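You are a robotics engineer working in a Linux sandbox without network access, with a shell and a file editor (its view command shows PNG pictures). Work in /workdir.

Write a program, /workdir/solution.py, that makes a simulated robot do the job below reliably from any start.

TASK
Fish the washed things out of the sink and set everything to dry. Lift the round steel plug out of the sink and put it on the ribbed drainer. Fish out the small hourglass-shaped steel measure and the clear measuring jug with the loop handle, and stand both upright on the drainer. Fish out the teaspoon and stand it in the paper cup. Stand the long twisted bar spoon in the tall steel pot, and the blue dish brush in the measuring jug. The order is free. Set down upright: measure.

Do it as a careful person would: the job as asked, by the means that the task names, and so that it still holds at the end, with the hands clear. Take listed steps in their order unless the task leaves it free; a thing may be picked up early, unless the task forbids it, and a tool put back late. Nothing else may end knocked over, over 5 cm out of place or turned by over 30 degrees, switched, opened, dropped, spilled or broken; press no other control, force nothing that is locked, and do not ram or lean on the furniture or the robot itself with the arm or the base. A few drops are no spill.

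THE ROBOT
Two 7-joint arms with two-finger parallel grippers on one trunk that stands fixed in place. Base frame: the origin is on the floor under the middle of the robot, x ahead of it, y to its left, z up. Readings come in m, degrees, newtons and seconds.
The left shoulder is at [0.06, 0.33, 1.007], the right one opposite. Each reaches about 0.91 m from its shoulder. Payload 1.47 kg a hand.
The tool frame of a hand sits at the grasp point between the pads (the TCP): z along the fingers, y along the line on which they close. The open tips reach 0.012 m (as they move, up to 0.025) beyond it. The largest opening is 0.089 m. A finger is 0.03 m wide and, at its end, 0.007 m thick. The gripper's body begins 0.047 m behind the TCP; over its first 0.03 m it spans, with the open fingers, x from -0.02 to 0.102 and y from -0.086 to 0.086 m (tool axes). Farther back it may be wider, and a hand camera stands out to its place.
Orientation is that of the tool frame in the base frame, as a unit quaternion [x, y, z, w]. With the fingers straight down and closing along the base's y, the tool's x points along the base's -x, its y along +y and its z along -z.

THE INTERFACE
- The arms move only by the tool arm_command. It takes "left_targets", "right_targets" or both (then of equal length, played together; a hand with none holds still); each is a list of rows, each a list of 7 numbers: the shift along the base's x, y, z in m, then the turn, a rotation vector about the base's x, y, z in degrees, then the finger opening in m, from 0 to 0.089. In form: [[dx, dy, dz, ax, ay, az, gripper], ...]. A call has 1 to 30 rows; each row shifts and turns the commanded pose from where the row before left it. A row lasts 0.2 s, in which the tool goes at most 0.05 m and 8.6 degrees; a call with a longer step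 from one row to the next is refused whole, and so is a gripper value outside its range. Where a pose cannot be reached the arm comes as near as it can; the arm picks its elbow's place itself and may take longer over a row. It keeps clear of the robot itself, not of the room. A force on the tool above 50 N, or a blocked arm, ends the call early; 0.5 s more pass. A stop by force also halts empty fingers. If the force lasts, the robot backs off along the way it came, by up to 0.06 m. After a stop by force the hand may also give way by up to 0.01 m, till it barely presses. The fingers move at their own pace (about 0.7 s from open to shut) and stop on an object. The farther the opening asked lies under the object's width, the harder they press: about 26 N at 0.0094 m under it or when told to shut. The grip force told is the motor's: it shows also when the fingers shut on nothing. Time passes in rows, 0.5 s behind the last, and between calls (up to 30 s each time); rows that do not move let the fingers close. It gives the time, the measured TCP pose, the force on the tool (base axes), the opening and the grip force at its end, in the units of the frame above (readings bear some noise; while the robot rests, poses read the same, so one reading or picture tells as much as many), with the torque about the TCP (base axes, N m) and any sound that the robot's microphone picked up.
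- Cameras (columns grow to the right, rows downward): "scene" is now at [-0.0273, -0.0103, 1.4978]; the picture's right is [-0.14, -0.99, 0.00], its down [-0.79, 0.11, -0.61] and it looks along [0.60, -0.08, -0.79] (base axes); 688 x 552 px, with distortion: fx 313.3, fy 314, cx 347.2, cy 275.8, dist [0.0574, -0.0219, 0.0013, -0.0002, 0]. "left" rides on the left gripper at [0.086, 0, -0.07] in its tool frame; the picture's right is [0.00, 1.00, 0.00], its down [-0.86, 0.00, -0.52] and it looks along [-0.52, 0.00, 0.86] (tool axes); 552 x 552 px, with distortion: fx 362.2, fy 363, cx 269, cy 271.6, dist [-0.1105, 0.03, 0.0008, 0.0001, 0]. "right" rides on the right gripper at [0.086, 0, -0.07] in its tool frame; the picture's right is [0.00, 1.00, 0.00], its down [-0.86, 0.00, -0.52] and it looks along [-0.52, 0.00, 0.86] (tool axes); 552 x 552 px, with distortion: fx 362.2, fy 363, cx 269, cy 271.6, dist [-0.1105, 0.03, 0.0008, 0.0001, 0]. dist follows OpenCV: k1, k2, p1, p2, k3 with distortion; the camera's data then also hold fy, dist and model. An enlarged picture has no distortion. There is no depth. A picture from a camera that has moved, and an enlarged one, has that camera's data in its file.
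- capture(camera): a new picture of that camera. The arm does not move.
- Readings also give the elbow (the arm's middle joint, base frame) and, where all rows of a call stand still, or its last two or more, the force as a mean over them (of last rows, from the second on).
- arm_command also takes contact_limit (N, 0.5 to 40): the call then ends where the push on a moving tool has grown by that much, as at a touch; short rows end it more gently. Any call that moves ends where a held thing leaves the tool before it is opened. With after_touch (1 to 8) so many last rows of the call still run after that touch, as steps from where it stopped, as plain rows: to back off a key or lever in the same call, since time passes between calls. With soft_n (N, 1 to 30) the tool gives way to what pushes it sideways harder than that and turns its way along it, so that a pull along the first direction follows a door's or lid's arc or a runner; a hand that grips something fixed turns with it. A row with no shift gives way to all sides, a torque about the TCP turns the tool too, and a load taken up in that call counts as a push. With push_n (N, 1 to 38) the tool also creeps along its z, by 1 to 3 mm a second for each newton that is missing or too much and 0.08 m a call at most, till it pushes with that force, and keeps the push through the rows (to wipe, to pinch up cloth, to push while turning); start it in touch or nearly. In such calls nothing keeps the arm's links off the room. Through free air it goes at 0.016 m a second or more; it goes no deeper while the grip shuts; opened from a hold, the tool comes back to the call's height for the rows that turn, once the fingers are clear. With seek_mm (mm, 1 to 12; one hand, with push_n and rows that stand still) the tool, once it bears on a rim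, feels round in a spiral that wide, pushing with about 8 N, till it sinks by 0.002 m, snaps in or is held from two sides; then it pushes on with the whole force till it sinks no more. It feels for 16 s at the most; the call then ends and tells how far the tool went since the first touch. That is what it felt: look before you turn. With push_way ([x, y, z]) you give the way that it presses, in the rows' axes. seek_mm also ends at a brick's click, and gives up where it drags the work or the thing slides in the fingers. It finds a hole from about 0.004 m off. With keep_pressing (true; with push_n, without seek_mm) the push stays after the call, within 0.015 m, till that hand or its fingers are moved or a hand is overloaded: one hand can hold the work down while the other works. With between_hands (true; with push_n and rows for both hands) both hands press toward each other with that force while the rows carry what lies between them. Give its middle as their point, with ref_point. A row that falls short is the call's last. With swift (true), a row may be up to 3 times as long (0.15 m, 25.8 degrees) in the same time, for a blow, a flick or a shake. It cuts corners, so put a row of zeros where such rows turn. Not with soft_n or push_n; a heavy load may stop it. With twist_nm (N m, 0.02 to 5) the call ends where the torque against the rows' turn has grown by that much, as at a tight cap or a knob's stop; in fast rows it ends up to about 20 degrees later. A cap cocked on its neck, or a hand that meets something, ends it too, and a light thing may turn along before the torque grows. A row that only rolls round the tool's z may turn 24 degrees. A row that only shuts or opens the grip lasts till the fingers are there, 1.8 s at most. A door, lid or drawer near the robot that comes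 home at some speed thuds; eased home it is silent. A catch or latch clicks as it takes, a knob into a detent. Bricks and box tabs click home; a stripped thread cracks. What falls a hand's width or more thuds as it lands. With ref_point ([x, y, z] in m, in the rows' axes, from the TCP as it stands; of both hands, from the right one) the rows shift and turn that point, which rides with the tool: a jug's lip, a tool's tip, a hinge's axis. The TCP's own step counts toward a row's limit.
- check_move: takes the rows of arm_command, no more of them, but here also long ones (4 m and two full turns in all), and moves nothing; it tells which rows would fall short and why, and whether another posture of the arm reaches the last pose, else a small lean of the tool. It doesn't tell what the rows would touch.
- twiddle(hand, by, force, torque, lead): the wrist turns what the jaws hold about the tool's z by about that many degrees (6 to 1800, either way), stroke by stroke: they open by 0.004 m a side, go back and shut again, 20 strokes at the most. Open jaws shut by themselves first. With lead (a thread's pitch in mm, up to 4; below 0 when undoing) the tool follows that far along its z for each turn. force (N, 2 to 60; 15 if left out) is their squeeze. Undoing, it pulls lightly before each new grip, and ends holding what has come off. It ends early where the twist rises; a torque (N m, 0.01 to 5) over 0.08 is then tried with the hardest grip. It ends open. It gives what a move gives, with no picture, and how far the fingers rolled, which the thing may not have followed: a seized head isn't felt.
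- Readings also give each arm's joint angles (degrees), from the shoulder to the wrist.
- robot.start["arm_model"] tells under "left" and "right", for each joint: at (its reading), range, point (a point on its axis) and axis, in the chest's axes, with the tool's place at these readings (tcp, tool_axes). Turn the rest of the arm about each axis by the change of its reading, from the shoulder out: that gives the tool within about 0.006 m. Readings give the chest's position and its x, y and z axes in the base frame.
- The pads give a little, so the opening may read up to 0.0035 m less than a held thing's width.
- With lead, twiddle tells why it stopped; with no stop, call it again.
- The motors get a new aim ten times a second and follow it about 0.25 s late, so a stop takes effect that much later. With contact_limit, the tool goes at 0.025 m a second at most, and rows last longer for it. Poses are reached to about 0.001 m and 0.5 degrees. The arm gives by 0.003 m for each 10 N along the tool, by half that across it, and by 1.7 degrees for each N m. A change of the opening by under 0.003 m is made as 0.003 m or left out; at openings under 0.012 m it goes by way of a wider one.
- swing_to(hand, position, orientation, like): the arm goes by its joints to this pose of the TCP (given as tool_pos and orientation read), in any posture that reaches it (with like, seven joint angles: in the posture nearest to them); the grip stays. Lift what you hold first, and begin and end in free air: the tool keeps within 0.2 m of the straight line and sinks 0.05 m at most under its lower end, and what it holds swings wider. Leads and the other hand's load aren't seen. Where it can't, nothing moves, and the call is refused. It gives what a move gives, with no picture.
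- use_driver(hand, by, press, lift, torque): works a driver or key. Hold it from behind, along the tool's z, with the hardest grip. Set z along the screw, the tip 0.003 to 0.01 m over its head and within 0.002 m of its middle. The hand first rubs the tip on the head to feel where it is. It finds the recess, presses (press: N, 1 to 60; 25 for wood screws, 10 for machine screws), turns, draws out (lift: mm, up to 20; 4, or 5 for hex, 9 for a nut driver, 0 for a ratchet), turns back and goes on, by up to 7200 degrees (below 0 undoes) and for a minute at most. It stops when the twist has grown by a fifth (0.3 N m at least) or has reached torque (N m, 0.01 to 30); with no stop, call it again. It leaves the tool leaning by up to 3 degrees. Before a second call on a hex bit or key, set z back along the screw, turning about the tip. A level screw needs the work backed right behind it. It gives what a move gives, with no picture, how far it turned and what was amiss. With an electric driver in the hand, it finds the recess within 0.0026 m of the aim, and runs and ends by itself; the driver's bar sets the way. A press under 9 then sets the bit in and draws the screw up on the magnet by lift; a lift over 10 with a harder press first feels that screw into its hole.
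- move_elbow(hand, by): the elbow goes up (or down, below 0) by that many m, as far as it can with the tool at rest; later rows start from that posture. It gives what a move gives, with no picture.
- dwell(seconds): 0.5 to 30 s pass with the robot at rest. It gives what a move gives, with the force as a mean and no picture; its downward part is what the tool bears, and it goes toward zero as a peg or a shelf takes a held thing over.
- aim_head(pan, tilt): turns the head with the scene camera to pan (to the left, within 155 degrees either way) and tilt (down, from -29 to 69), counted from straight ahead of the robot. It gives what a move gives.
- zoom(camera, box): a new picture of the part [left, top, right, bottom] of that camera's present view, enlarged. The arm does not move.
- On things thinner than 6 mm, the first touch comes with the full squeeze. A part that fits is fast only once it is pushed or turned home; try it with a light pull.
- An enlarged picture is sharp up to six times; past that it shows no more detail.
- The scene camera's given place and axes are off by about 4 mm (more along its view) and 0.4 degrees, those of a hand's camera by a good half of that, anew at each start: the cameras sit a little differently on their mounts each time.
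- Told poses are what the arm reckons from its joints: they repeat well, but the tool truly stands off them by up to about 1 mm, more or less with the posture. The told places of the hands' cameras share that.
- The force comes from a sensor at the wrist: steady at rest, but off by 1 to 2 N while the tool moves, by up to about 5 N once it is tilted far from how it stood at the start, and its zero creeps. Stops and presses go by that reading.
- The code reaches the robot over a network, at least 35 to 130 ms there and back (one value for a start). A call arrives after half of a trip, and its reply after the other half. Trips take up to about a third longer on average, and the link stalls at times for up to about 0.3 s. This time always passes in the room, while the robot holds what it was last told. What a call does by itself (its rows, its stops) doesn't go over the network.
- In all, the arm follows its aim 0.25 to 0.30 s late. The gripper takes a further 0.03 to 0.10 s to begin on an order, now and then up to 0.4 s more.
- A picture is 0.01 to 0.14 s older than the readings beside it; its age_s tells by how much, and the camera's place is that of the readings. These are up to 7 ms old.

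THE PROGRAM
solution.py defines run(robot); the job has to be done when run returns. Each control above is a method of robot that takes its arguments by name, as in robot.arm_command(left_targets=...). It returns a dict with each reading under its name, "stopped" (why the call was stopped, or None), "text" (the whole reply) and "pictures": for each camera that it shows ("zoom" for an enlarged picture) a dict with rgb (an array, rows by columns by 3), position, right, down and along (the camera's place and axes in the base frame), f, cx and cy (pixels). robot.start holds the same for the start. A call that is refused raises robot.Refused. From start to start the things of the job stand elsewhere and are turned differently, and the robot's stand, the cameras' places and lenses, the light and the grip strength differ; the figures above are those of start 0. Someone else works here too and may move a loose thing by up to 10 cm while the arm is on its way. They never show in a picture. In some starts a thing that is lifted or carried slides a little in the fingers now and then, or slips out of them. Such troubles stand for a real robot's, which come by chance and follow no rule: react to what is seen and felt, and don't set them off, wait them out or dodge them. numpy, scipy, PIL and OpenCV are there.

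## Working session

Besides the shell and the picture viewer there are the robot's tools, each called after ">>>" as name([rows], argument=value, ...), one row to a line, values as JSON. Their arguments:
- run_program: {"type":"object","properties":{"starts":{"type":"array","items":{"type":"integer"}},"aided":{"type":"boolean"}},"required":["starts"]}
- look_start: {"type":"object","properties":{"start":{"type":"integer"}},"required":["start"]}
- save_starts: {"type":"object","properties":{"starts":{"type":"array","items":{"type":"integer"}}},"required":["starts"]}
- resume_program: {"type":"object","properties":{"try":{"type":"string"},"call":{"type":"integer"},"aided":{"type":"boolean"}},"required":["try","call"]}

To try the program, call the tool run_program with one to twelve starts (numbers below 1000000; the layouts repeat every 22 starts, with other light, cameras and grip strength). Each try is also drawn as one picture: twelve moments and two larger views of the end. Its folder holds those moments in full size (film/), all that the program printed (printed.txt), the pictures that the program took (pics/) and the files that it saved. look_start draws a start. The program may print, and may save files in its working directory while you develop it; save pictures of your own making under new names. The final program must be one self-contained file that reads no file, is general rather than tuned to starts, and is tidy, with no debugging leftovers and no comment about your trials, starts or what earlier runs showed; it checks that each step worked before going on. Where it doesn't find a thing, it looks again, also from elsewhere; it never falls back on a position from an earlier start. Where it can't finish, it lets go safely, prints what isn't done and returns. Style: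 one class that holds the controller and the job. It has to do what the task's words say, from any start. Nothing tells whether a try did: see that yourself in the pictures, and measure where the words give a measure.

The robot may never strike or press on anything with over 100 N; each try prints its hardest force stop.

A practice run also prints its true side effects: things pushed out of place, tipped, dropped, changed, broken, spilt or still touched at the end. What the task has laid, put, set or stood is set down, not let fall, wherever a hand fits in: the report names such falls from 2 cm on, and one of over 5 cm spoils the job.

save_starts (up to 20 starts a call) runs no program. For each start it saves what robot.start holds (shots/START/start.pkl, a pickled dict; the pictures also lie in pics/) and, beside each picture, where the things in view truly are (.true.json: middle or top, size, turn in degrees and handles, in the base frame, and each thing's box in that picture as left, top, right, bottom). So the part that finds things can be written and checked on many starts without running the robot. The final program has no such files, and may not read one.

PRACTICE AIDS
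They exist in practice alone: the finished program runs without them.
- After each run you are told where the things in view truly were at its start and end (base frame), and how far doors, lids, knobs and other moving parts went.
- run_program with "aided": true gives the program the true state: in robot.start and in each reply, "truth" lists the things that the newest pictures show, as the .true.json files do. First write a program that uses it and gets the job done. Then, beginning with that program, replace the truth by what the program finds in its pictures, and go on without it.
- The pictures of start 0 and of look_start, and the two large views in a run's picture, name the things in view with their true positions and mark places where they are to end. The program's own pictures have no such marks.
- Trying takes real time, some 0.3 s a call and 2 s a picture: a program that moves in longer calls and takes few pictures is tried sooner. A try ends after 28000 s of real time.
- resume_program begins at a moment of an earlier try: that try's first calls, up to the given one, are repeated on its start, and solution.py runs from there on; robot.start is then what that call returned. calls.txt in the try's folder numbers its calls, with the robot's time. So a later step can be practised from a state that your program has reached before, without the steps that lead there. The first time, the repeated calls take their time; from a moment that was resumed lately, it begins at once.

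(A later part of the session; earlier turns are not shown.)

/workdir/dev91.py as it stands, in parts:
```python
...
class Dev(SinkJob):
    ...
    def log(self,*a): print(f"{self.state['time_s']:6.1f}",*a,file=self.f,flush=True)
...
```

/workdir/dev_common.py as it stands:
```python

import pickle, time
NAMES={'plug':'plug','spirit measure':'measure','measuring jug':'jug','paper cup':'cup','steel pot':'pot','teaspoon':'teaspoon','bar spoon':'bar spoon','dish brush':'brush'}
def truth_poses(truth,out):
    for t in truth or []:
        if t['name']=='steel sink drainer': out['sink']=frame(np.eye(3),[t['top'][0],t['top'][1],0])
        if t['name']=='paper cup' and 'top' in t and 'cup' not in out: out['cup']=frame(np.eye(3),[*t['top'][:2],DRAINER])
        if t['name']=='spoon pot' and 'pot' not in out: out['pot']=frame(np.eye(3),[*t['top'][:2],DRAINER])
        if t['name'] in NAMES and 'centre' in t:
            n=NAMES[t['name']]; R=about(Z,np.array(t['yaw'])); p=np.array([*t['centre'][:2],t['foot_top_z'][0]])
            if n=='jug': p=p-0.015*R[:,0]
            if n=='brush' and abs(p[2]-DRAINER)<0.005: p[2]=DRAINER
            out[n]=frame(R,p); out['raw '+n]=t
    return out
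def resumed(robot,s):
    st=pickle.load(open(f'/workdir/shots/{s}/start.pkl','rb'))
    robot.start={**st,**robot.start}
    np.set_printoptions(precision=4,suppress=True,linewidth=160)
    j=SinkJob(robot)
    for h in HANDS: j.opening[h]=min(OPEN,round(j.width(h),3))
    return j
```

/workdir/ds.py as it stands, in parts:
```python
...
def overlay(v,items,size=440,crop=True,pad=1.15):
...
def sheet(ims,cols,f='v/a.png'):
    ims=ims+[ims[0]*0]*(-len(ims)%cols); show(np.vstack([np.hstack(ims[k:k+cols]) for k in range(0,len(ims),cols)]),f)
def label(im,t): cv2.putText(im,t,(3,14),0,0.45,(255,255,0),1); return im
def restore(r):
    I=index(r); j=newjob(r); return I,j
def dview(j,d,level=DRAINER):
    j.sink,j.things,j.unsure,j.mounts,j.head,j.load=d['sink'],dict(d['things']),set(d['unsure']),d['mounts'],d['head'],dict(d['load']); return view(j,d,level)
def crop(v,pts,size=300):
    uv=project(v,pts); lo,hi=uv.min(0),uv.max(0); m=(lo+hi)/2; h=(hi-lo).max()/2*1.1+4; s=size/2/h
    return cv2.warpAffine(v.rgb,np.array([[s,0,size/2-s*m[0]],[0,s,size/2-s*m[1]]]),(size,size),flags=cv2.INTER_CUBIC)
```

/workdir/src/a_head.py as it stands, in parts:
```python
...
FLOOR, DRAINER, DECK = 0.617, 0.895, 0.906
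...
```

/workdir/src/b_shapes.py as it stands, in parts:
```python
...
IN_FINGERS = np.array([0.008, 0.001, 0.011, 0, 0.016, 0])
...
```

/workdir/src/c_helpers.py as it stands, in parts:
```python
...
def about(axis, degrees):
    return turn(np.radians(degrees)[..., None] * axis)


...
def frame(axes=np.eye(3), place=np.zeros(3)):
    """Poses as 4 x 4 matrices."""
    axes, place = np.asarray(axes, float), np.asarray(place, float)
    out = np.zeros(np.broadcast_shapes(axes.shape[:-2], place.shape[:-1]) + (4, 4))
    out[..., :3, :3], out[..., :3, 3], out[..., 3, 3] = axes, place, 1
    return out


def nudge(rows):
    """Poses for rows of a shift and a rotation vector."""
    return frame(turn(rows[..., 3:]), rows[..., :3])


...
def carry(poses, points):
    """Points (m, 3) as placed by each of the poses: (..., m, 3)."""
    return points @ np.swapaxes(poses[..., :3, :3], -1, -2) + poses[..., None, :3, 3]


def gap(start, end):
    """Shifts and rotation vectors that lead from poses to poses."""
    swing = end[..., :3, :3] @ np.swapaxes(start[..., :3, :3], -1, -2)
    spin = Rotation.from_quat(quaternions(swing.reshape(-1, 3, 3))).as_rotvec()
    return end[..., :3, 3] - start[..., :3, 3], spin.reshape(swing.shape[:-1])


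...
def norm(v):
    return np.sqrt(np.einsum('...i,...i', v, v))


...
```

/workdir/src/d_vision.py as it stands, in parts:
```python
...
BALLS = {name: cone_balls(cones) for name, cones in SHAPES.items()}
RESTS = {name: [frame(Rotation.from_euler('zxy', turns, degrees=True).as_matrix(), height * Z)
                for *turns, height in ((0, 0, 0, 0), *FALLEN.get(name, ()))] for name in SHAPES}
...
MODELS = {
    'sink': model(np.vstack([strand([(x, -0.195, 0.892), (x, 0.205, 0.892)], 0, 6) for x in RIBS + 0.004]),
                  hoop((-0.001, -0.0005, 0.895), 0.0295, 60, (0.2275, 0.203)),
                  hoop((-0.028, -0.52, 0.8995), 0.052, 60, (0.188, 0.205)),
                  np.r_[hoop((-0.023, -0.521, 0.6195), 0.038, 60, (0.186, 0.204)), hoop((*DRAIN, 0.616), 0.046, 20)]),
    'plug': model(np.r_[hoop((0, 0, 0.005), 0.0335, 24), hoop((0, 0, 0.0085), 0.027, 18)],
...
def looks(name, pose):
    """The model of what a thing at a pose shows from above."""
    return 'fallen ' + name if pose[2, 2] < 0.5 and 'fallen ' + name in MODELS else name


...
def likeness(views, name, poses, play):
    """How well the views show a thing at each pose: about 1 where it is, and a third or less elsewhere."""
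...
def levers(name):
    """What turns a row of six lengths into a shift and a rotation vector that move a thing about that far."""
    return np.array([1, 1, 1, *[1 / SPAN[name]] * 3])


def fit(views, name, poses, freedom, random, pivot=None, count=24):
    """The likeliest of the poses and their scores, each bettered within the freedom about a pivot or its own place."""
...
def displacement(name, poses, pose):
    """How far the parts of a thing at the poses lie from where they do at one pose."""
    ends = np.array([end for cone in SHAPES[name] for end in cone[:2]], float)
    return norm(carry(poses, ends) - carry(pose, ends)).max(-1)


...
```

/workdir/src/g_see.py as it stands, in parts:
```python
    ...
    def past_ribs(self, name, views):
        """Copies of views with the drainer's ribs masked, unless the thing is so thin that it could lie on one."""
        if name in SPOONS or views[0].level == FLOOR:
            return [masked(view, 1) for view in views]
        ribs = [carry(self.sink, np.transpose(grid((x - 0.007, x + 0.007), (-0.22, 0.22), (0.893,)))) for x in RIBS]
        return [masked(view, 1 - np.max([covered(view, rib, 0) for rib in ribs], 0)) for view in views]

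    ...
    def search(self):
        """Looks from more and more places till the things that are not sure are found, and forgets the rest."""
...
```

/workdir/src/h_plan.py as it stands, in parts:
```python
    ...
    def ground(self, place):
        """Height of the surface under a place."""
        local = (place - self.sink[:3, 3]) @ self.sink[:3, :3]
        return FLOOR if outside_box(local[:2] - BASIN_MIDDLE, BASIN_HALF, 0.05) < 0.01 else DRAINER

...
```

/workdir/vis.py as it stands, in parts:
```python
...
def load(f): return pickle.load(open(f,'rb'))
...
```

```bash
cd /workdir; for s in 101 104 105 106 108; do echo "=== $s"; grep -n -B7 -A1 'setback' runs/028_start$s/log.txt | cut -c1-190 | grep -v 'swing\|pic '; done
```

```text
=== 101
109- 158.3       follow teaspoon  n2 s 0.28 shift 9.6 err [-4 -2  0] tilt 0/0 was [ 1 -1  0] tilt 0/0
110- 158.3       sight teaspoon 0.617 2 0.54
111- 161.2 !! MOVED plug in reach plug [0.486, -0.303, 0.63] 90.0 0 -> [0.493, -0.317, 0.631] 90.0 0
113- 161.2 !! MOVED plug in reach plug [0.493, -0.317, 0.631] 90.0 0 -> [0.502, -0.335, 0.631] 90.0 0
115- 161.2       follow plug  n2 s 0.43 shift 12.3 err [-4 34 -1] tilt 0/0 was [-16  32  -1] tilt 0/0
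116: 161.2 !! setback reach plug : not where expected: plug
117- 161.2    tools [array([0.283, 0.486, 1.328]), array([ 0.486, -0.303,  0.689])] [0.0604, 0.0504] None
--
212- 321.2       standing bar spoon n2 s 1.08 err [-69   5   7] tilt 80/61
213- 321.2 == plan teaspoon stopover right 8.1 10s real 795
218- 340.6       follow teaspoon  n2 s 0.49 shift 6.1 err [ 1 -5  0] tilt 0/0 was [ 1 -1  0] tilt 0/0
219: 340.6 !! setback reach teaspoon : not where expected: teaspoon
220- 340.6    tools [array([0.283, 0.486, 1.328]), array([ 0.314, -0.347,  0.724])] [0.0228, 0.0324] None
=== 104
118- 161.7    width plug 0.0205 27.3
119- 161.7       follow plug held n2 s 0.55 shift 3.4 err [ 1 -1  3] tilt 5/0 was [0 0 0] tilt 0/0
120- 161.7       follow pot  n2 s 0.48 shift 6.1 err [4 0 0] tilt 0/0 was [-2 -2  0] tilt 0/0
121- 161.7       follow brush  n2 s 0.57 shift 14.1 err [11  4 -1] tilt 0/5 was [-1 -2 -1] tilt 0/5
122- 169.1     stop arm_command stopped in row 4 (right hand): the force on the tool changed by as much as was asked; the commanded pose now lies on the row's line, as far along as the tool 
123- 169.1    short [-0.   0.2  5. ] w 0.0205
124- 172.1    short [  2.8  -1.7 -26.9] w 0.036
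125: 172.1 !! setback put plug : the right arm fell short
126- 172.1    tools [array([0.283, 0.486, 1.328]), array([0.452, 0.266, 0.979])] [0.0228, 0.036] None
127- 174.7    short [  1.6  -2.9 -22.1] w 0.036
128: 174.7 !! setback put plug : the right arm fell short
129- 174.7    tools [array([0.283, 0.486, 1.328]), array([0.45 , 0.265, 0.984])] [0.0228, 0.036] None
=== 105
60-  78.7       follow jug held n3 s 0.30 shift 10.2 err [-19  -8  -4] tilt 1/16 was [-23 -11   4] tilt 0/16
61-  83.7     stop arm_command stopped in row 5 (right hand): the force on the tool changed by as much as was asked; the commanded pose now lies on the row's line, as far along as the tool g
62-  83.7    short [ 0.9 -0.8 18.8] w 0.0048
65-  87.2       follow jug  n2 s 0.41 shift 21.2 err [-18 -14   1] tilt 0/0 was [-32  -2   1] tilt 0/0
66:  87.2 !! setback put jug : not where expected: jug
67-  87.2    tools [array([0.283, 0.486, 1.328]), array([0.44 , 0.258, 1.109])] [0.0888, 0.0221] None
--
192- 304.1       standing bar spoon n2 s 0.98 err [ 6  0 -1] tilt 114/62
193- 304.1 == plan teaspoon drag right 9.4 12s real 764
198- 323.4       follow teaspoon  n2 s 0.34 shift 8.1 err [0 0 0] tilt 0/0 was [0 0 0] tilt 0/0
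199: 323.4 !! setback reach teaspoon : not where expected: teaspoon
200- 323.4    tools [array([0.284, 0.485, 1.328]), array([ 0.366, -0.322,  0.728])] [0.0227, 0.0] None
--
285- 470.1       follow teaspoon  n2 s 0.71 shift 0.5 err [0 2 0] tilt 0/5 was [0 2 0] tilt 0/5
286- 474.9     stop arm_command stopped in row 9 (right hand): the force on the tool changed by as much as was asked; the commanded pose now lies on the row's line, as far along as the tool 
287- 474.9    short [ 0.1 -0.1  0.4] w 0.0319
288- 474.9    reached [ 0.1 -0.1  0.4] tool tilt 30
289- 476.4    width teaspoon 0.0084 27.5
290- 479.3     stop arm_command stopped in row 4 (right hand): the held thing left the tool; the commanded pose is now the measured one None [[0.5, 0.0, 0.0], [-0.3, 0.2, -0.3]]
291: 479.3 !! setback reach teaspoon : the right arm stopped: stopped in row 4 (right hand): the held thing left the tool; the commanded pose is now the measured one
292- 479.3    tools [array([0.283, 0.486, 1.328]), array([ 0.446, -0.34 ,  0.696])] [0.0888, 0.0] None
=== 106
161- 237.9       standing brush n2 s 1.25 err [-4 -2  1] tilt 64/62
162- 237.9 == plan teaspoon drag right 10.4 12s real 610
167- 260.3       follow teaspoon  n2 s 0.68 shift 8.9 err [0 5 0] tilt 0/0 was [0 1 0] tilt 0/0
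168: 260.3 !! setback reach teaspoon : not where expected: teaspoon
169- 260.3    tools [array([0.283, 0.486, 1.328]), array([ 0.458, -0.13 ,  0.728])] [0.0401, 0.0] None
=== 108
45-  49.3       follow jug  n2 s 1.19 shift 0.5 err [1 0 0] tilt 0/0 was [1 0 0] tilt 0/0
46-  51.3 !! MOVED jug in reach jug [0.522, -0.447, 0.689] 167.0 0 -> [0.614, -0.457, 0.689] 167.0 0
49-  51.3       follow jug  n2 s 0.18 shift 6.1 err [-94  15   0] tilt 0/0 was [-91  10   0] tilt 0/0
50:  51.3 !! setback reach jug : not where expected: jug
51-  51.3    tools [array([0.284, 0.486, 1.328]), array([ 0.532, -0.393,  0.78 ])] [0.0888, 0.04] None
--
231- 373.3       follow teaspoon  n2 s 0.57 shift 0.6 err [1 0 0] tilt 0/5 was [1 1 0] tilt 0/5
232- 377.9     stop arm_command stopped in row 8 (right hand): the force on the tool changed by as much as was asked; the commanded pose now lies on the row's line, as far along as the tool 
233- 377.9    short [-0.2  0.6  0.3] w 0.032
234- 377.9    reached [-0.2  0.6  0.3] tool tilt 30
235- 379.4    width teaspoon 0.0084 27.8
236- 382.4 == put teaspoon
237: 384.8 !! setback put teaspoon : the right arm stopped: stopped (right hand): the held thing left the tool; the commanded pose is now the measured one
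238- 384.8    tools [array([0.287, 0.484, 1.326]), array([ 0.569, -0.247,  0.788])] [0.0228, 0.0] None
--
302- 517.4       follow teaspoon  n2 s 0.42 shift 4.0 err [-1 -5 -1] tilt 0/176 was [-5 -6 -1] tilt 0/176
305- 519.3       follow teaspoon  n2 s 0.39 shift 4.5 err [-2 -1 -1] tilt 0/176 was [-1 -5 -1] tilt 0/176
306: 519.3 !! setback reach teaspoon : not where expected: teaspoon
307- 519.3    tools [array([0.283, 0.487, 1.328]), array([ 0.625, -0.202,  0.68 ])] [0.0888, 0.032] None
```

```bash
cd /workdir; sed -n 100,140p runs/028_start104/log.txt | cut -c1-170; echo; sed -n 30,80p runs/028_start105/log.txt | cut -c1-170; echo; sed -n 236,400p runs/028_start108/log.txt | grep -v 'swing\|follow [cpjmb]' | cut -c1-170
```

```text
 133.4       follow pot  n2 s 1.00 shift 0.5 err [-2 -2  0] tilt 0/0 was [-1 -3  0] tilt 0/0
 133.4       standing bar spoon n2 s 0.92 err [-6 -3  3] tilt 59/62
 133.4 == plan plug end right 4.0 1s real 397
 138.4     swing left 5.0s to [0.283 0.486 1.329]
 143.8     swing right 4.0s to [ 0.636 -0.274  0.744]
 143.8     pic 26 right
 143.8     pic 27 scene
 143.8       follow plug  n2 s 0.99 shift 0.8 err [0 0 0] tilt 0/0 was [ 1 -1  0] tilt 0/0
 143.8       follow teaspoon  n2 s 0.58 shift 4.9 err [-2 -1  0] tilt 0/0 was [ 1 -1  0] tilt 0/0
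 145.7     pic 28 right
 145.7     pic 29 scene
 145.7       follow plug  n2 s 0.96 shift 0.1 err [0 0 0] tilt 0/0 was [0 0 0] tilt 0/0
 148.1    reached [ 0.4 -0.3  0.2] tool tilt 15
 149.5    width plug 0.0205 27.5
 152.3 == put plug
 161.7     swing right 9.4s to [0.459 0.267 0.996]
 161.7     pic 30 right
 161.7     pic 31 scene
 161.7    width plug 0.0205 27.3
 161.7       follow plug held n2 s 0.55 shift 3.4 err [ 1 -1  3] tilt 5/0 was [0 0 0] tilt 0/0
 161.7       follow pot  n2 s 0.48 shift 6.1 err [4 0 0] tilt 0/0 was [-2 -2  0] tilt 0/0
 161.7       follow brush  n2 s 0.57 shift 14.1 err [11  4 -1] tilt 0/5 was [-1 -2 -1] tilt 0/5
 169.1     stop arm_command stopped in row 4 (right hand): the force on the tool changed by as much as was asked; the commanded pose now lies on the row's line, as far al
 169.1    short [-0.   0.2  5. ] w 0.0205
 172.1    short [  2.8  -1.7 -26.9] w 0.036
 172.1 !! setback put plug : the right arm fell short
 172.1    tools [array([0.283, 0.486, 1.328]), array([0.452, 0.266, 0.979])] [0.0228, 0.036] None
 174.7    short [  1.6  -2.9 -22.1] w 0.036
 174.7 !! setback put plug : the right arm fell short
 174.7    tools [array([0.283, 0.486, 1.328]), array([0.45 , 0.265, 0.984])] [0.0228, 0.036] None
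 174.7 == plan jug stopover right 6.1 9s real 491
 195.7     swing right 12.3s to [ 0.695 -0.394  0.836]
 195.7 !! MOVED plug in reach jug [0.454, 0.268, 0.969] 45.0 0 -> [0.453, 0.269, 0.908] 43.0 0
 195.7     pic 32 right
 195.7     pic 33 scene
 195.7       follow jug  n2 s 1.04 shift 2.3 err [0 1 0] tilt 0/0 was [ 0 -1  0] tilt 0/0
 197.7     pic 34 right
 197.7     pic 35 scene
 197.7       follow jug  n2 s 1.04 shift 1.7 err [0 0 0] tilt 0/0 was [0 1 0] tilt 0/0
 200.1    reached [-0.4 -0.   0.2] tool tilt 4
 201.5    width jug 0.0059 27.6

  24.0       sight brush 0.617 3 0.50
  24.0       sight brush 0.895 3 1.19
  24.0    locate cup [0 0 0] tilt 0/0 settled 
  24.0    locate teaspoon [0 0 0] tilt 0/0  
  24.0    locate brush [ 1 -1  0] tilt 0/0  
  24.0    locate jug [-1  0  1] tilt 0/0  
  24.0    locate pot [-1  0  0] tilt 0/0 settled 
  24.0    locate plug [0 0 1] tilt 0/0  
  24.0    locate measure [0 0 0] tilt 0/0  
  24.0    locate bar spoon [1 1 0] tilt 0/0  
  24.0 == plan jug end right 3.5 1s real 56
  36.3     swing left 12.3s to [0.284 0.485 1.328]
  43.9     swing right 5.3s to [ 0.611 -0.318  0.831]
  43.9     pic 7 right
  43.9     pic 8 scene
  43.9       follow jug  n2 s 0.98 shift 0.2 err [-1  0  1] tilt 0/0 was [-1  0  1] tilt 0/0
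  45.8     pic 9 right
  45.8     pic 10 scene
  45.8       follow jug  n2 s 0.86 shift 3.5 err [-2  0  1] tilt 0/0 was [-1  0  1] tilt 0/0
  48.4    reached [ 0.7 -0.3 -0.6] tool tilt 20
  49.9    width jug 0.0067 27.6
  52.8 == put jug
  68.4     swing right 15.6s to [0.46  0.272 1.084]
  68.4     pic 11 right
  68.4     pic 12 scene
  68.4    width jug 0.0048 26.5
  68.4       follow jug held n2 s 0.34 shift 6.1 err [-20 -10   2] tilt 2/16 was [-22 -11   4] tilt 0/16
  71.5     swing left 3.1s to [0.315 0.446 1.206]
  71.5     pic 13 left
  78.7     swing left 7.2s to [0.283 0.486 1.328]
  78.7       follow jug held n3 s 0.30 shift 10.2 err [-19  -8  -4] tilt 1/16 was [-23 -11   4] tilt 0/16
  83.7     stop arm_command stopped in row 5 (right hand): the force on the tool changed by as much as was asked; the commanded pose now lies on the row's line, as far al
  83.7    short [ 0.9 -0.8 18.8] w 0.0048
  87.2     pic 14 right
  87.2     pic 15 scene
  87.2       follow jug  n2 s 0.41 shift 21.2 err [-18 -14   1] tilt 0/0 was [-32  -2   1] tilt 0/0
  87.2 !! setback put jug : not where expected: jug
  87.2    tools [array([0.283, 0.486, 1.328]), array([0.44 , 0.258, 1.109])] [0.0888, 0.0221] None
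  90.2 == search {'jug'}
  94.7     swing right 4.5s to [ 0.284 -0.486  1.328]
  94.7     pic 16 scene
 100.0     swing right 2.8s to [ 0.515 -0.22   1.011]
 100.0     pic 17 right
 102.5     swing right 2.5s to [ 0.494 -0.417  1.004]
 102.5     pic 18 right
 104.7     swing right 2.2s to [ 0.283 -0.485  1.329]
 104.7     pic 19 scene
 106.5     swing left 1.8s to [0.41  0.322 1.266]
 106.5     pic 20 left
 108.3     swing left 1.8s to [0.411 0.116 1.266]
 108.3     pic 21 left

 382.4 == put teaspoon
 384.8 !! setback put teaspoon : the right arm stopped: stopped (right hand): the held thing left the tool; the commanded pose is now the measured one
 384.8    tools [array([0.287, 0.484, 1.326]), array([ 0.569, -0.247,  0.788])] [0.0228, 0.0] None
 386.4    width teaspoon 0.0 22.5
 389.4 == search {'teaspoon'}
 392.9     pic 71 scene
 398.4     pic 72 right
 400.0     pic 73 right
 402.3     pic 74 scene
 405.8     pic 75 left
 407.6     pic 76 left
 407.6       sight teaspoon 0.617 3 0.53
 407.6       standing teaspoon n3 s 0.37 err [  0 459 334] tilt 79/176
 407.6       sight teaspoon 0.895 3 0.49
 407.6    locate teaspoon MISSING  {'name': 'teaspoon', 'centre': [0.604, -0.233, 0.625], 'size': [0.14, 0.029, 0.014], 'yaw': -116.0, 'tilt': 176, 'foot_top_z': [0.614, 
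 413.2     pic 77 scene
 418.7     pic 78 left
 427.8     pic 79 right
 430.7     pic 80 scene
 435.5     pic 81 left
 446.5     pic 82 right
 446.5       sight teaspoon 0.617 6 0.54
 446.5       standing teaspoon n6 s 0.42 err [ -4 428 339] tilt 100/176
 446.5       sight teaspoon 0.895 6 0.52
 446.5    locate teaspoon MISSING  {'name': 'teaspoon', 'centre': [0.604, -0.233, 0.625], 'size': [0.14, 0.029, 0.014], 'yaw': -116.0, 'tilt': 176, 'foot_top_z': [0.614, 
 467.2     pic 83 scene
 471.1     pic 84 right
 473.4     pic 85 right
 476.4     pic 86 scene
 478.6     pic 87 left
 481.3     pic 88 left
 481.3       sight teaspoon 0.617 9 0.53
 481.3       standing teaspoon n9 s 0.34 err [-29 478 338] tilt 112/176
 481.3       sight teaspoon 0.895 9 0.54
 481.3    locate teaspoon [-5 -6 -1] tilt 0/176  
 481.3 == plan teaspoon end right 5.4 0s real 1171
 517.4     pic 89 right
 517.4     pic 90 scene
 517.4       follow teaspoon  n2 s 0.42 shift 4.0 err [-1 -5 -1] tilt 0/176 was [-5 -6 -1] tilt 0/176
 519.3     pic 91 right
 519.3     pic 92 scene
 519.3       follow teaspoon  n2 s 0.39 shift 4.5 err [-2 -1 -1] tilt 0/176 was [-1 -5 -1] tilt 0/176
 519.3 !! setback reach teaspoon : not where expected: teaspoon
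 519.3    tools [array([0.283, 0.487, 1.328]), array([ 0.625, -0.202,  0.68 ])] [0.0888, 0.032] None
 526.3 == search {'teaspoon'}
 531.7     pic 93 scene
 537.1     pic 94 right
 538.9     pic 95 right
 541.9     pic 96 scene
 543.9     pic 97 left
 545.7     pic 98 left
 545.7       sight teaspoon 0.617 3 0.51
 545.7       standing teaspoon n3 s 0.35 err [ -2 459 338] tilt 75/176
 545.7       sight teaspoon 0.895 3 0.49
 545.7    locate teaspoon MISSING  {'name': 'teaspoon', 'centre': [0.604, -0.233, 0.625], 'size': [0.14, 0.029, 0.014], 'yaw': -116.0, 'tilt': 176, 'foot_top_z': [0.614, 
 551.7     pic 99 scene
 556.5     pic 100 left
 565.2     pic 101 right
 567.3     pic 102 scene
 573.1     pic 103 left
 585.0     pic 104 right
 585.0       sight teaspoon 0.617 6 0.53
 585.0       standing teaspoon n6 s 0.44 err [-29 482 338] tilt 109/176
 585.0       sight teaspoon 0.895 6 0.51
 585.0    locate teaspoon MISSING  {'name': 'teaspoon', 'centre': [0.604, -0.233, 0.625], 'size': [0.14, 0.029, 0.014], 'yaw': -116.0, 'tilt': 176, 'foot_top_z': [0.614, 
 610.5     pic 105 scene
 615.3     pic 106 right
 618.5     pic 107 right
 620.8     pic 108 scene
 622.9     pic 109 left
 625.0     pic 110 left
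 625.0       sight teaspoon 0.617 9 0.50
 625.0       standing teaspoon n9 s 0.36 err [ -6 429 335] tilt 104/176
 625.0       sight teaspoon 0.895 9 0.54
 625.0    locate teaspoon [-3 -5 -1] tilt 0/176  
 625.0 == plan teaspoon end right 5.3 0s real 1479
 663.6     pic 111 right
 663.6     pic 112 scene
 663.6       follow teaspoon  n2 s 0.46 shift 2.0 err [-2 -5 -1] tilt 0/176 was [-3 -5 -1] tilt 0/176
 665.5     pic 113 right
 665.5     pic 114 scene
 665.5       follow teaspoon  n2 s 0.39 shift 3.8 err [-2 -1 -1] tilt 0/176 was [-2 -5 -1] tilt 0/176
 665.5       sight teaspoon 0.617 2 0.54
 671.2     stop arm_command stopped in row 9 (right hand): the force on the tool changed by as much as was asked; the commanded pose now lies on the row's line, as far al
 671.2    short [-0.2  0.9  0.1] w 0.0316
 671.2    reached [-0.2  0.9  0.1] tool tilt 15
 672.4    width teaspoon 0.008 28.1
 675.4 == put teaspoon
 692.7     pic 115 right
 692.7     pic 116 scene
 692.7    width teaspoon 0.008 27.9
 692.7       follow teaspoon held n2 s 0.55 shift 12.2 err [ 9  3 -6] tilt 69/112 was [ 0  0 -4] tilt 66/112
 695.7     pic 117 left
 697.7       follow teaspoon held n3 s 0.50 shift 12.3 err [ 2 -1 -4] tilt 77/112 was [ 0  0 -4] tilt 66/112
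 697.7 !! slid teaspoon 12 [ 2 -1 -4] tilt 76/112
 697.7       sight measure 0.895 2 0.49
 701.1     pic 118 right
 701.1     pic 119 scene
 701.1    width teaspoon 0.008 27.1
 701.1       follow teaspoon held n2 s 0.56 shift 10.7 err [ 9  2 -4] tilt 77/114 was [ 2 -2 -3] tilt 74/114
 701.1 !! slid teaspoon 11 [ 9  2 -4] tilt 77/114
```

```bash
cd /workdir; cat > /tmp/a108.py <<'EOF'
exec(open('/workdir/ds.py').read())
I,j=restore('runs/028_start108')
ns=(71,72,73,78,79,84,85,89,91)
V=[dview(j,I[n],FLOOR) for n in ns]
t=I[73]['T']['raw teaspoon']; print(t)
c=np.array(t['centre'])
P=frame(about(Z,np.array(t['yaw']))@RESTS['teaspoon'][1][:3,:3],c+[0,0,0.007])
for name,st in (('up',frame(about(Z,np.array(t['yaw'])),[*c[:2],FLOOR])),('down',P)):
  for sub in (V[:3],V[:7]):
    ps=st@nudge(j.random.normal(0,0.003,(1500,6))*levers('teaspoon'))
    p,s=fit(sub,'teaspoon',ps,np.ones(6),j.random); print(name,len(sub),s.max(),p[s.argmax()][:3].round(3).tolist())
p=p[s.argmax()]
sheet([crop(v,carry(p,BALLS['teaspoon'][:,:3]*1.5),300) for v in V]+[label(overlay(v,[(MODELS['teaspoon'][0],p)],300,pad=1.4),'%.2f'%likeness([v],'teaspoon',p,0.0012)) for v in V],6)
EOF
python /tmp/a108.py
```

```text
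{'name': 'teaspoon', 'centre': [0.604, -0.233, 0.625], 'size': [0.14, 0.029, 0.014], 'yaw': -116.0, 'tilt': 176, 'foot_top_z': [0.614, 0.636], 'handles': [[0.613, -0.216, 0.626]]}
up 3 0.5453301583236415 [[-0.482, 0.876, 0.021, 0.602], [-0.872, -0.477, -0.11, -0.235], [-0.087, -0.071, 0.994, 0.613]]
up 7 0.5350726061860259 [[-0.499, 0.866, 0.039, 0.602], [-0.864, -0.493, -0.105, -0.235], [-0.071, -0.086, 0.994, 0.612]]
down 3 0.5506194212254728 [[-0.479, -0.878, 0.026, 0.602], [-0.876, 0.479, 0.054, -0.236], [-0.06, 0.003, -0.998, 0.633]]
down 7 0.5105455841716975 [[-0.494, -0.859, 0.136, 0.602], [-0.869, 0.483, -0.107, -0.234], [0.026, -0.171, -0.985, 0.627]]
```

View /workdir/v/a.png

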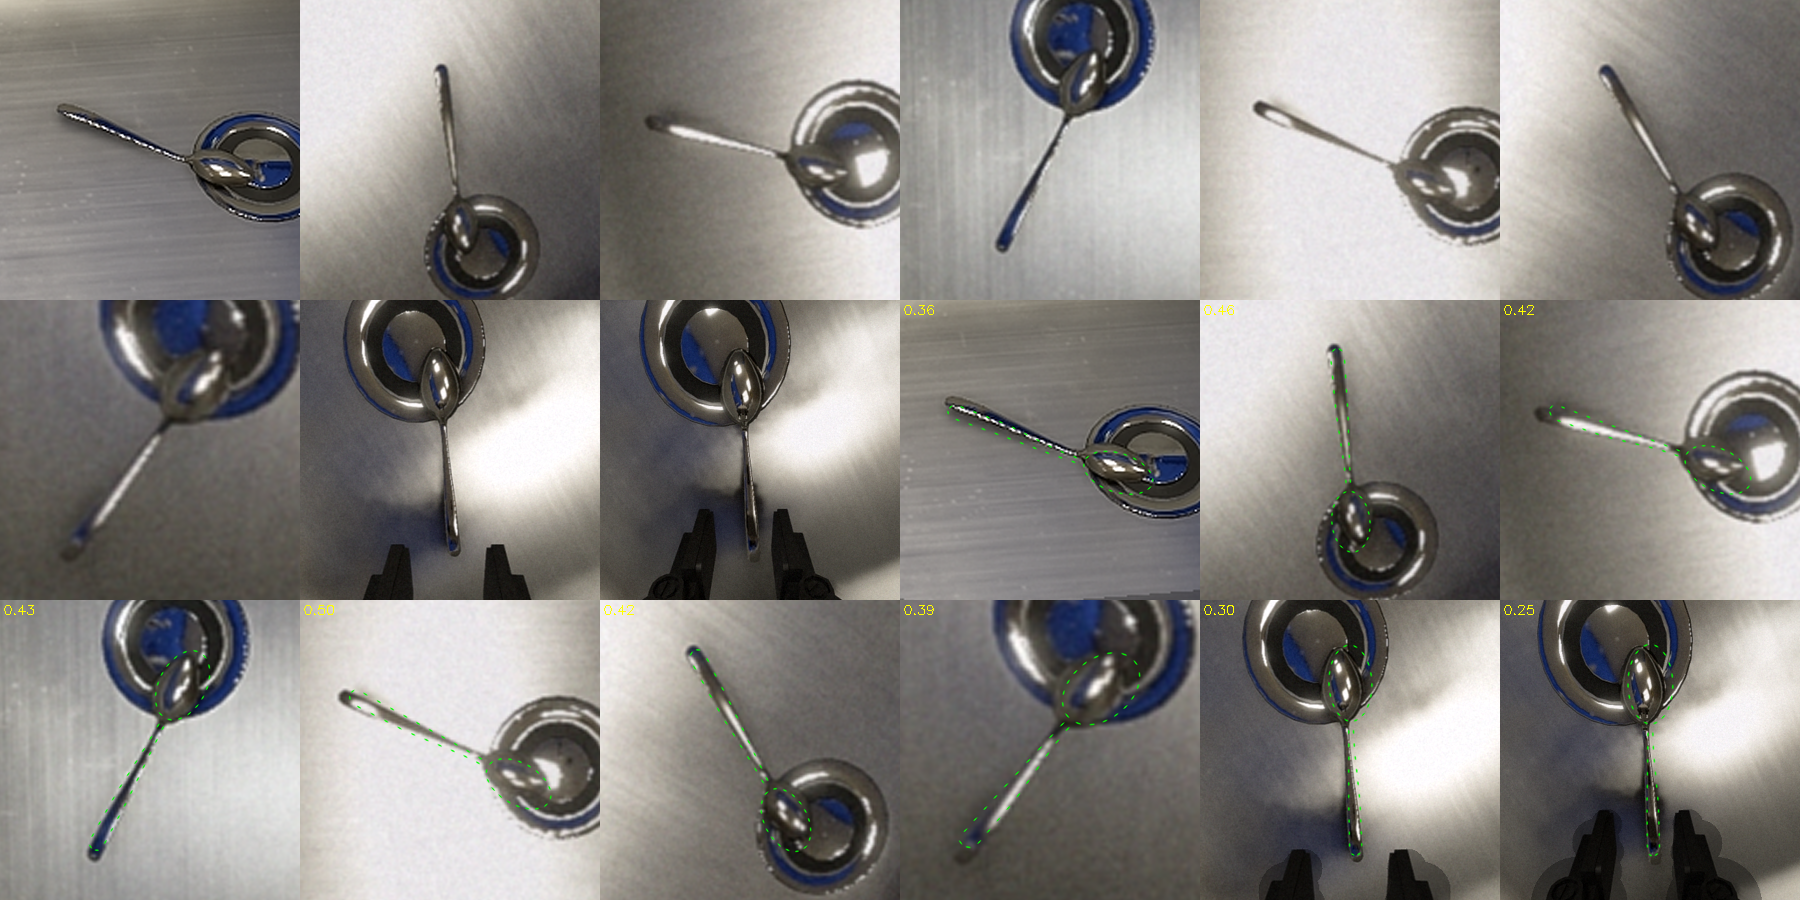

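```bash
cd /workdir; cat > /tmp/a105.py <<'EOF'
exec(open('/workdir/ds.py').read())
I,j=restore('runs/028_start105')
V=[dview(j,I[n],DRAINER) for n in (13,11,12)]; V=V[1:]+V[:1]
t=I[12]['T']['raw jug']; print(t)
tool=j.tool('right'); held=j.load['right'][1]; B=tool@held
ims=[]
for sub in (V[:2],V):
  C=j.past_ribs('jug',sub)
  for k in (1,2):
    hinge=tool; spread=IN_FINGERS*k
    starts = hinge @ nudge(j.random.normal(0, spread, (2000, 6)) * levers('jug')) @ np.linalg.inv(hinge) @ B
    p,s=fit(C,'jug',starts,spread,j.random,hinge,12); o=np.argsort(-s)[:3]
    for i in o: print(len(sub),k,'%.2f'%s[i],'away %.3f'%displacement('jug',p[i],B),'turn',np.degrees(norm(gap(B,p[i])[1])).round(1),((carry(p[i],np.array([[0.015,0,0.0725]]))[0]-t['centre'])*1000).round(),np.degrees(np.arccos(p[i][2,2])).round())
p=p[s.argmax()]
sheet([overlay(v,[(MODELS['jug'][0],p),(MODELS['jug'][0],B)],500,pad=1.3) for v in V],3)
EOF
python /tmp/a105.py; grep -h "held n" runs/0{15,16,17,19,20,21,22,28}*/log.txt | awk '{n=$3; if(n=="bar")n="bar"; for(i=1;i<=NF;i++) if($i=="s"){s=$(i+1)}; c[n]++; if(s<0.4) l[n]++} END{for(k in c) print k,c[k],l[k]+0}'
```

```text
{'name': 'measuring jug', 'centre': [0.468, 0.329, 1.023], 'size': [0.173, 0.12, 0.145], 'yaw': -11.0, 'tilt': 16, 'foot_top_z': [0.925, 1.122], 'handles': [[0.543, 0.314, 1.048]]}
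2 1 0.68 away 0.056 turn 14.4 [ 8.  9. -8.] 14.0
2 1 0.61 away 0.049 turn 14.8 [ 3.  6. -2.] 15.0
2 1 0.61 away 0.048 turn 14.7 [ 3.  6. -1.] 15.0
2 2 0.72 away 0.061 turn 13.9 [ 13.  12. -12.] 14.0
2 2 0.71 away 0.060 turn 13.1 [ 12.  11. -12.] 13.0
2 2 0.66 away 0.055 turn 14.5 [ 7.  8. -7.] 14.0
3 1 0.49 away 0.045 turn 16.1 [0. 1. 1.] 16.0
3 1 0.48 away 0.047 turn 13.6 [ 4.  3. -2.] 13.0
3 1 0.47 away 0.048 turn 14.6 [3. 4. 1.] 14.0
3 2 0.53 away 0.047 turn 16.3 [2. 1. 0.] 16.0
3 2 0.52 away 0.047 turn 16.7 [1. 1. 1.] 17.0
3 2 0.49 away 0.047 turn 14.5 [ 3.  1. -1.] 14.0
teaspoon 85 6
measure 51 2
jug 93 2
brush 74 1
plug 56 1
bar 67 5grep: runs/016*/log.txt: No such file or directory
```

View /workdir/v/a.png

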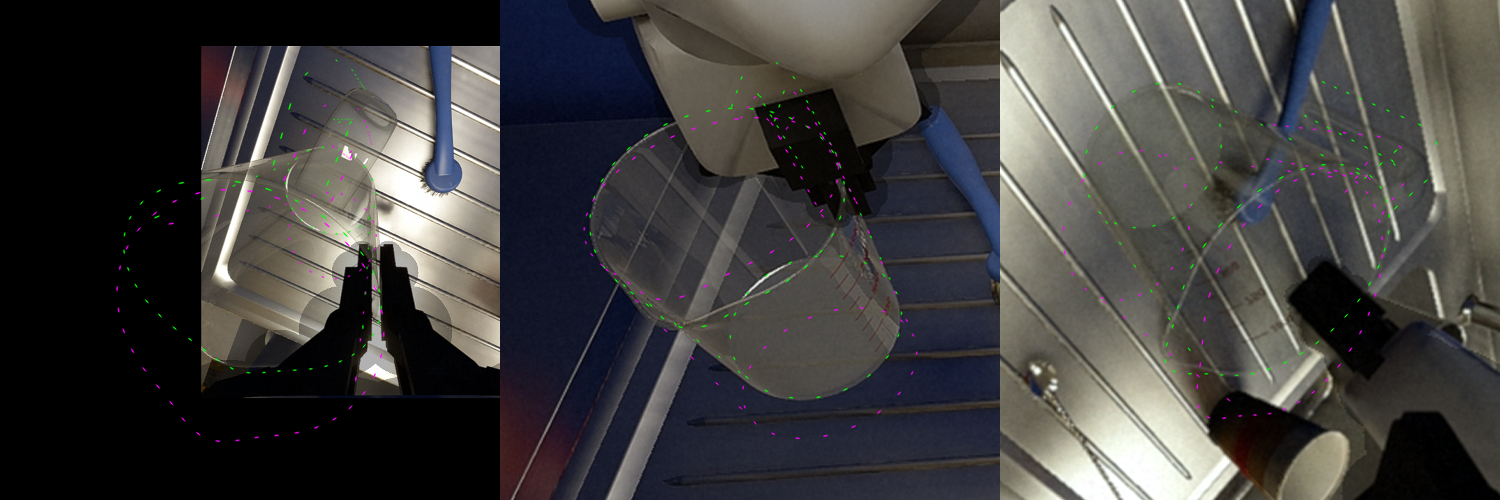

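```bash
cd /workdir; cat > /tmp/wide.py <<'EOF'
exec(open('/workdir/ds.py').read())
import re
CEN={'jug':[0.015,0,0.0725],'measure':[0,0,0.044],'plug':[0,0,0.0135],'teaspoon':[0,0,0.007],'bar spoon':[0,0,0.0035],'brush':[0,0,0.0195]}
for r in sorted(glob.glob('/workdir/runs/0[12][0-9]_*/log.txt')):
    L=open(r).read().split('\n'); r=os.path.dirname(r); pics=[]; I=None
    for k,l in enumerate(L):
        m=re.search(r'pic (\d+)',l)
        if m: pics.append(int(m[1]))
        m=re.search(r'follow (.*) held n3 s ([\d.]+)',l)
        if m and float(m[2])<0.55:
            if I is None: I,j=restore(r)
            name=m[1]; ns=pics[-3:]
            V=[dview(j,I[n],j.ground(np.array(I[ns[0]]['state'][I[ns[0]]['cam']+'_tool_pos'])) if j.sink is not None else DRAINER) for n in ns]
            hand=I[ns[0]]['cam']; tool=j.tool(hand); B=tool@j.load[hand][1]; lev=j.ground(B[:3,3]); V=[dview(j,I[n],lev) for n in ns]
            t=I[ns[1]]['T'].get('raw '+name); C=j.past_ribs(name,V); out=''
            err=lambda p:'%4.0f'%(norm(carry(p,np.array([CEN[name]]))[0]-t['centre'])*1000)
            for rep in range(2):
                starts = tool @ nudge(j.random.normal(0, IN_FINGERS*2, (2000, 6)) * levers(name)) @ np.linalg.inv(tool) @ B
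                p,s=fit(C,looks(name,B),starts,IN_FINGERS,j.random,tool,12); away=displacement(name,p,B); tu=norm(gap(B,p)[1]); i=np.argmax(s*np.exp(-(away/0.15)**2-tu**2))
                out+=' | s %.2f away %3.0f turn %2.0f err %s'%(s[i],away[i]*1000,np.degrees(tu[i]),err(p[i]))
            print(os.path.basename(r),'%-9s'%name,m[2],'was',err(B),out,flush=True)
EOF
python /tmp/wide.py
```

```text
015_start19 plug      0.52 was    1  | s 0.56 away   5 turn  5 err    4 | s 0.53 away   6 turn  2 err    6
015_start20 bar spoon 0.48 was    3  | s 0.51 away  10 turn  3 err    2 | s 0.51 away  10 turn  3 err    2
015_start20 bar spoon 0.48 was    3  | s 0.51 away   4 turn  0 err    2 | s 0.51 away   3 turn  0 err    2
015_start21 jug       0.45 was    2  | s 0.56 away   4 turn  0 err    2 | s 0.56 away   4 turn  0 err    3
015_start21 brush     0.50 was    2  | s 0.67 away   7 turn  2 err    4 | s 0.66 away   5 turn  2 err    4
017_start25 bar spoon 0.40 was    8  | s 0.39 away  19 turn  6 err    5 | s 0.39 away  19 turn  6 err    5
017_start25 bar spoon 0.38 was    5  | s 0.42 away   2 turn  0 err    3 | s 0.40 away   8 turn  0 err    3
017_start27 teaspoon  0.50 was    1  | s 0.54 away   7 turn  5 err    3 | s 0.54 away   8 turn  4 err    5
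017_start39 teaspoon  0.45 was    3  | s 0.46 away  36 turn  0 err   35 | s 0.46 away  23 turn 10 err   16
017_start39 teaspoon  0.40 was    2  | s 0.48 away   6 turn  2 err    7 | s 0.46 away   6 turn  2 err    6
017_start40 measure   0.39 was    9  | s 0.45 away   5 turn  1 err    5 | s 0.45 away   5 turn  1 err    5
019_start53 jug       0.53 was   13  | s 0.59 away  20 turn 10 err    7 | s 0.59 away  21 turn 11 err    7
019_start57 teaspoon  0.45 was    4  | s 0.56 away  15 turn  4 err   12 | s 0.52 away  16 turn  5 err   12
020_start59 jug       0.50 was    9  | s 0.51 away  13 turn  2 err    8 | s 0.51 away  13 turn  1 err    8
020_start61 jug       0.51 was   11  | s 0.55 away  12 turn  5 err    9 | s 0.55 away  12 turn  5 err    9
020_start67 teaspoon  0.45 was    1  | s 0.49 away  12 turn  3 err   11 | s 0.50 away  12 turn  3 err   11
020_start69 brush     0.52 was    2  | s 0.54 away   9 turn  3 err    6 | s 0.56 away  13 turn  4 err    6
020_start69 bar spoon 0.43 was    0  | s 0.43 away   6 turn  1 err    4 | s 0.43 away   4 turn  0 err    3
020_start69 teaspoon  0.35 was    2  | s 0.44 away  25 turn 12 err   13 | s 0.38 away  15 turn  2 err   16
021_start74 bar spoon 0.54 was    7  | s 0.54 away  18 turn  5 err    5 | s 0.54 away  18 turn  5 err    5
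021_start76 bar spoon 0.46 was    3  | s 0.47 away   5 turn  1 err    2 | s 0.47 away   5 turn  1 err    2
021_start78 jug       0.54 was    9  | s 0.54 away  15 turn  8 err    6 | s 0.54 away  16 turn  2 err   10
021_start78 jug       0.52 was    7  | s 0.64 away  29 turn 12 err    6 | s 0.63 away  29 turn 12 err    6
021_start82 bar spoon 0.43 was    1  | s 0.47 away   7 turn  0 err    5 | s 0.47 away   6 turn  0 err    5
021_start82 plug      0.47 was    2  | s 0.39 away  49 turn 14 err   50 | s 0.42 away  72 turn 14 err   70
021_start88 jug       0.54 was   12  | s 0.54 away  17 turn  5 err    2 | s 0.54 away  17 turn  5 err    2
021_start88 jug       0.50 was    4  | s 0.51 away   8 turn  1 err    5 | s 0.50 away   9 turn  1 err    6
028_start104 bar spoon 0.45 was    5  | s 0.45 away   7 turn  0 err    5 | s 0.45 away   6 turn  0 err    5
028_start104 jug       0.48 was   16  | s 0.56 away  28 turn  7 err    7 | s 0.58 away  26 turn  6 err    5
028_start105 jug       0.30 was   24  | s 0.50 away  45 turn 14 err    3 | s 0.50 away  46 turn 14 err    3
028_start108 teaspoon  0.50 was    5  | s 0.52 away  16 turn 13 err    4 | s 0.58 away  16 turn 14 err    5
```

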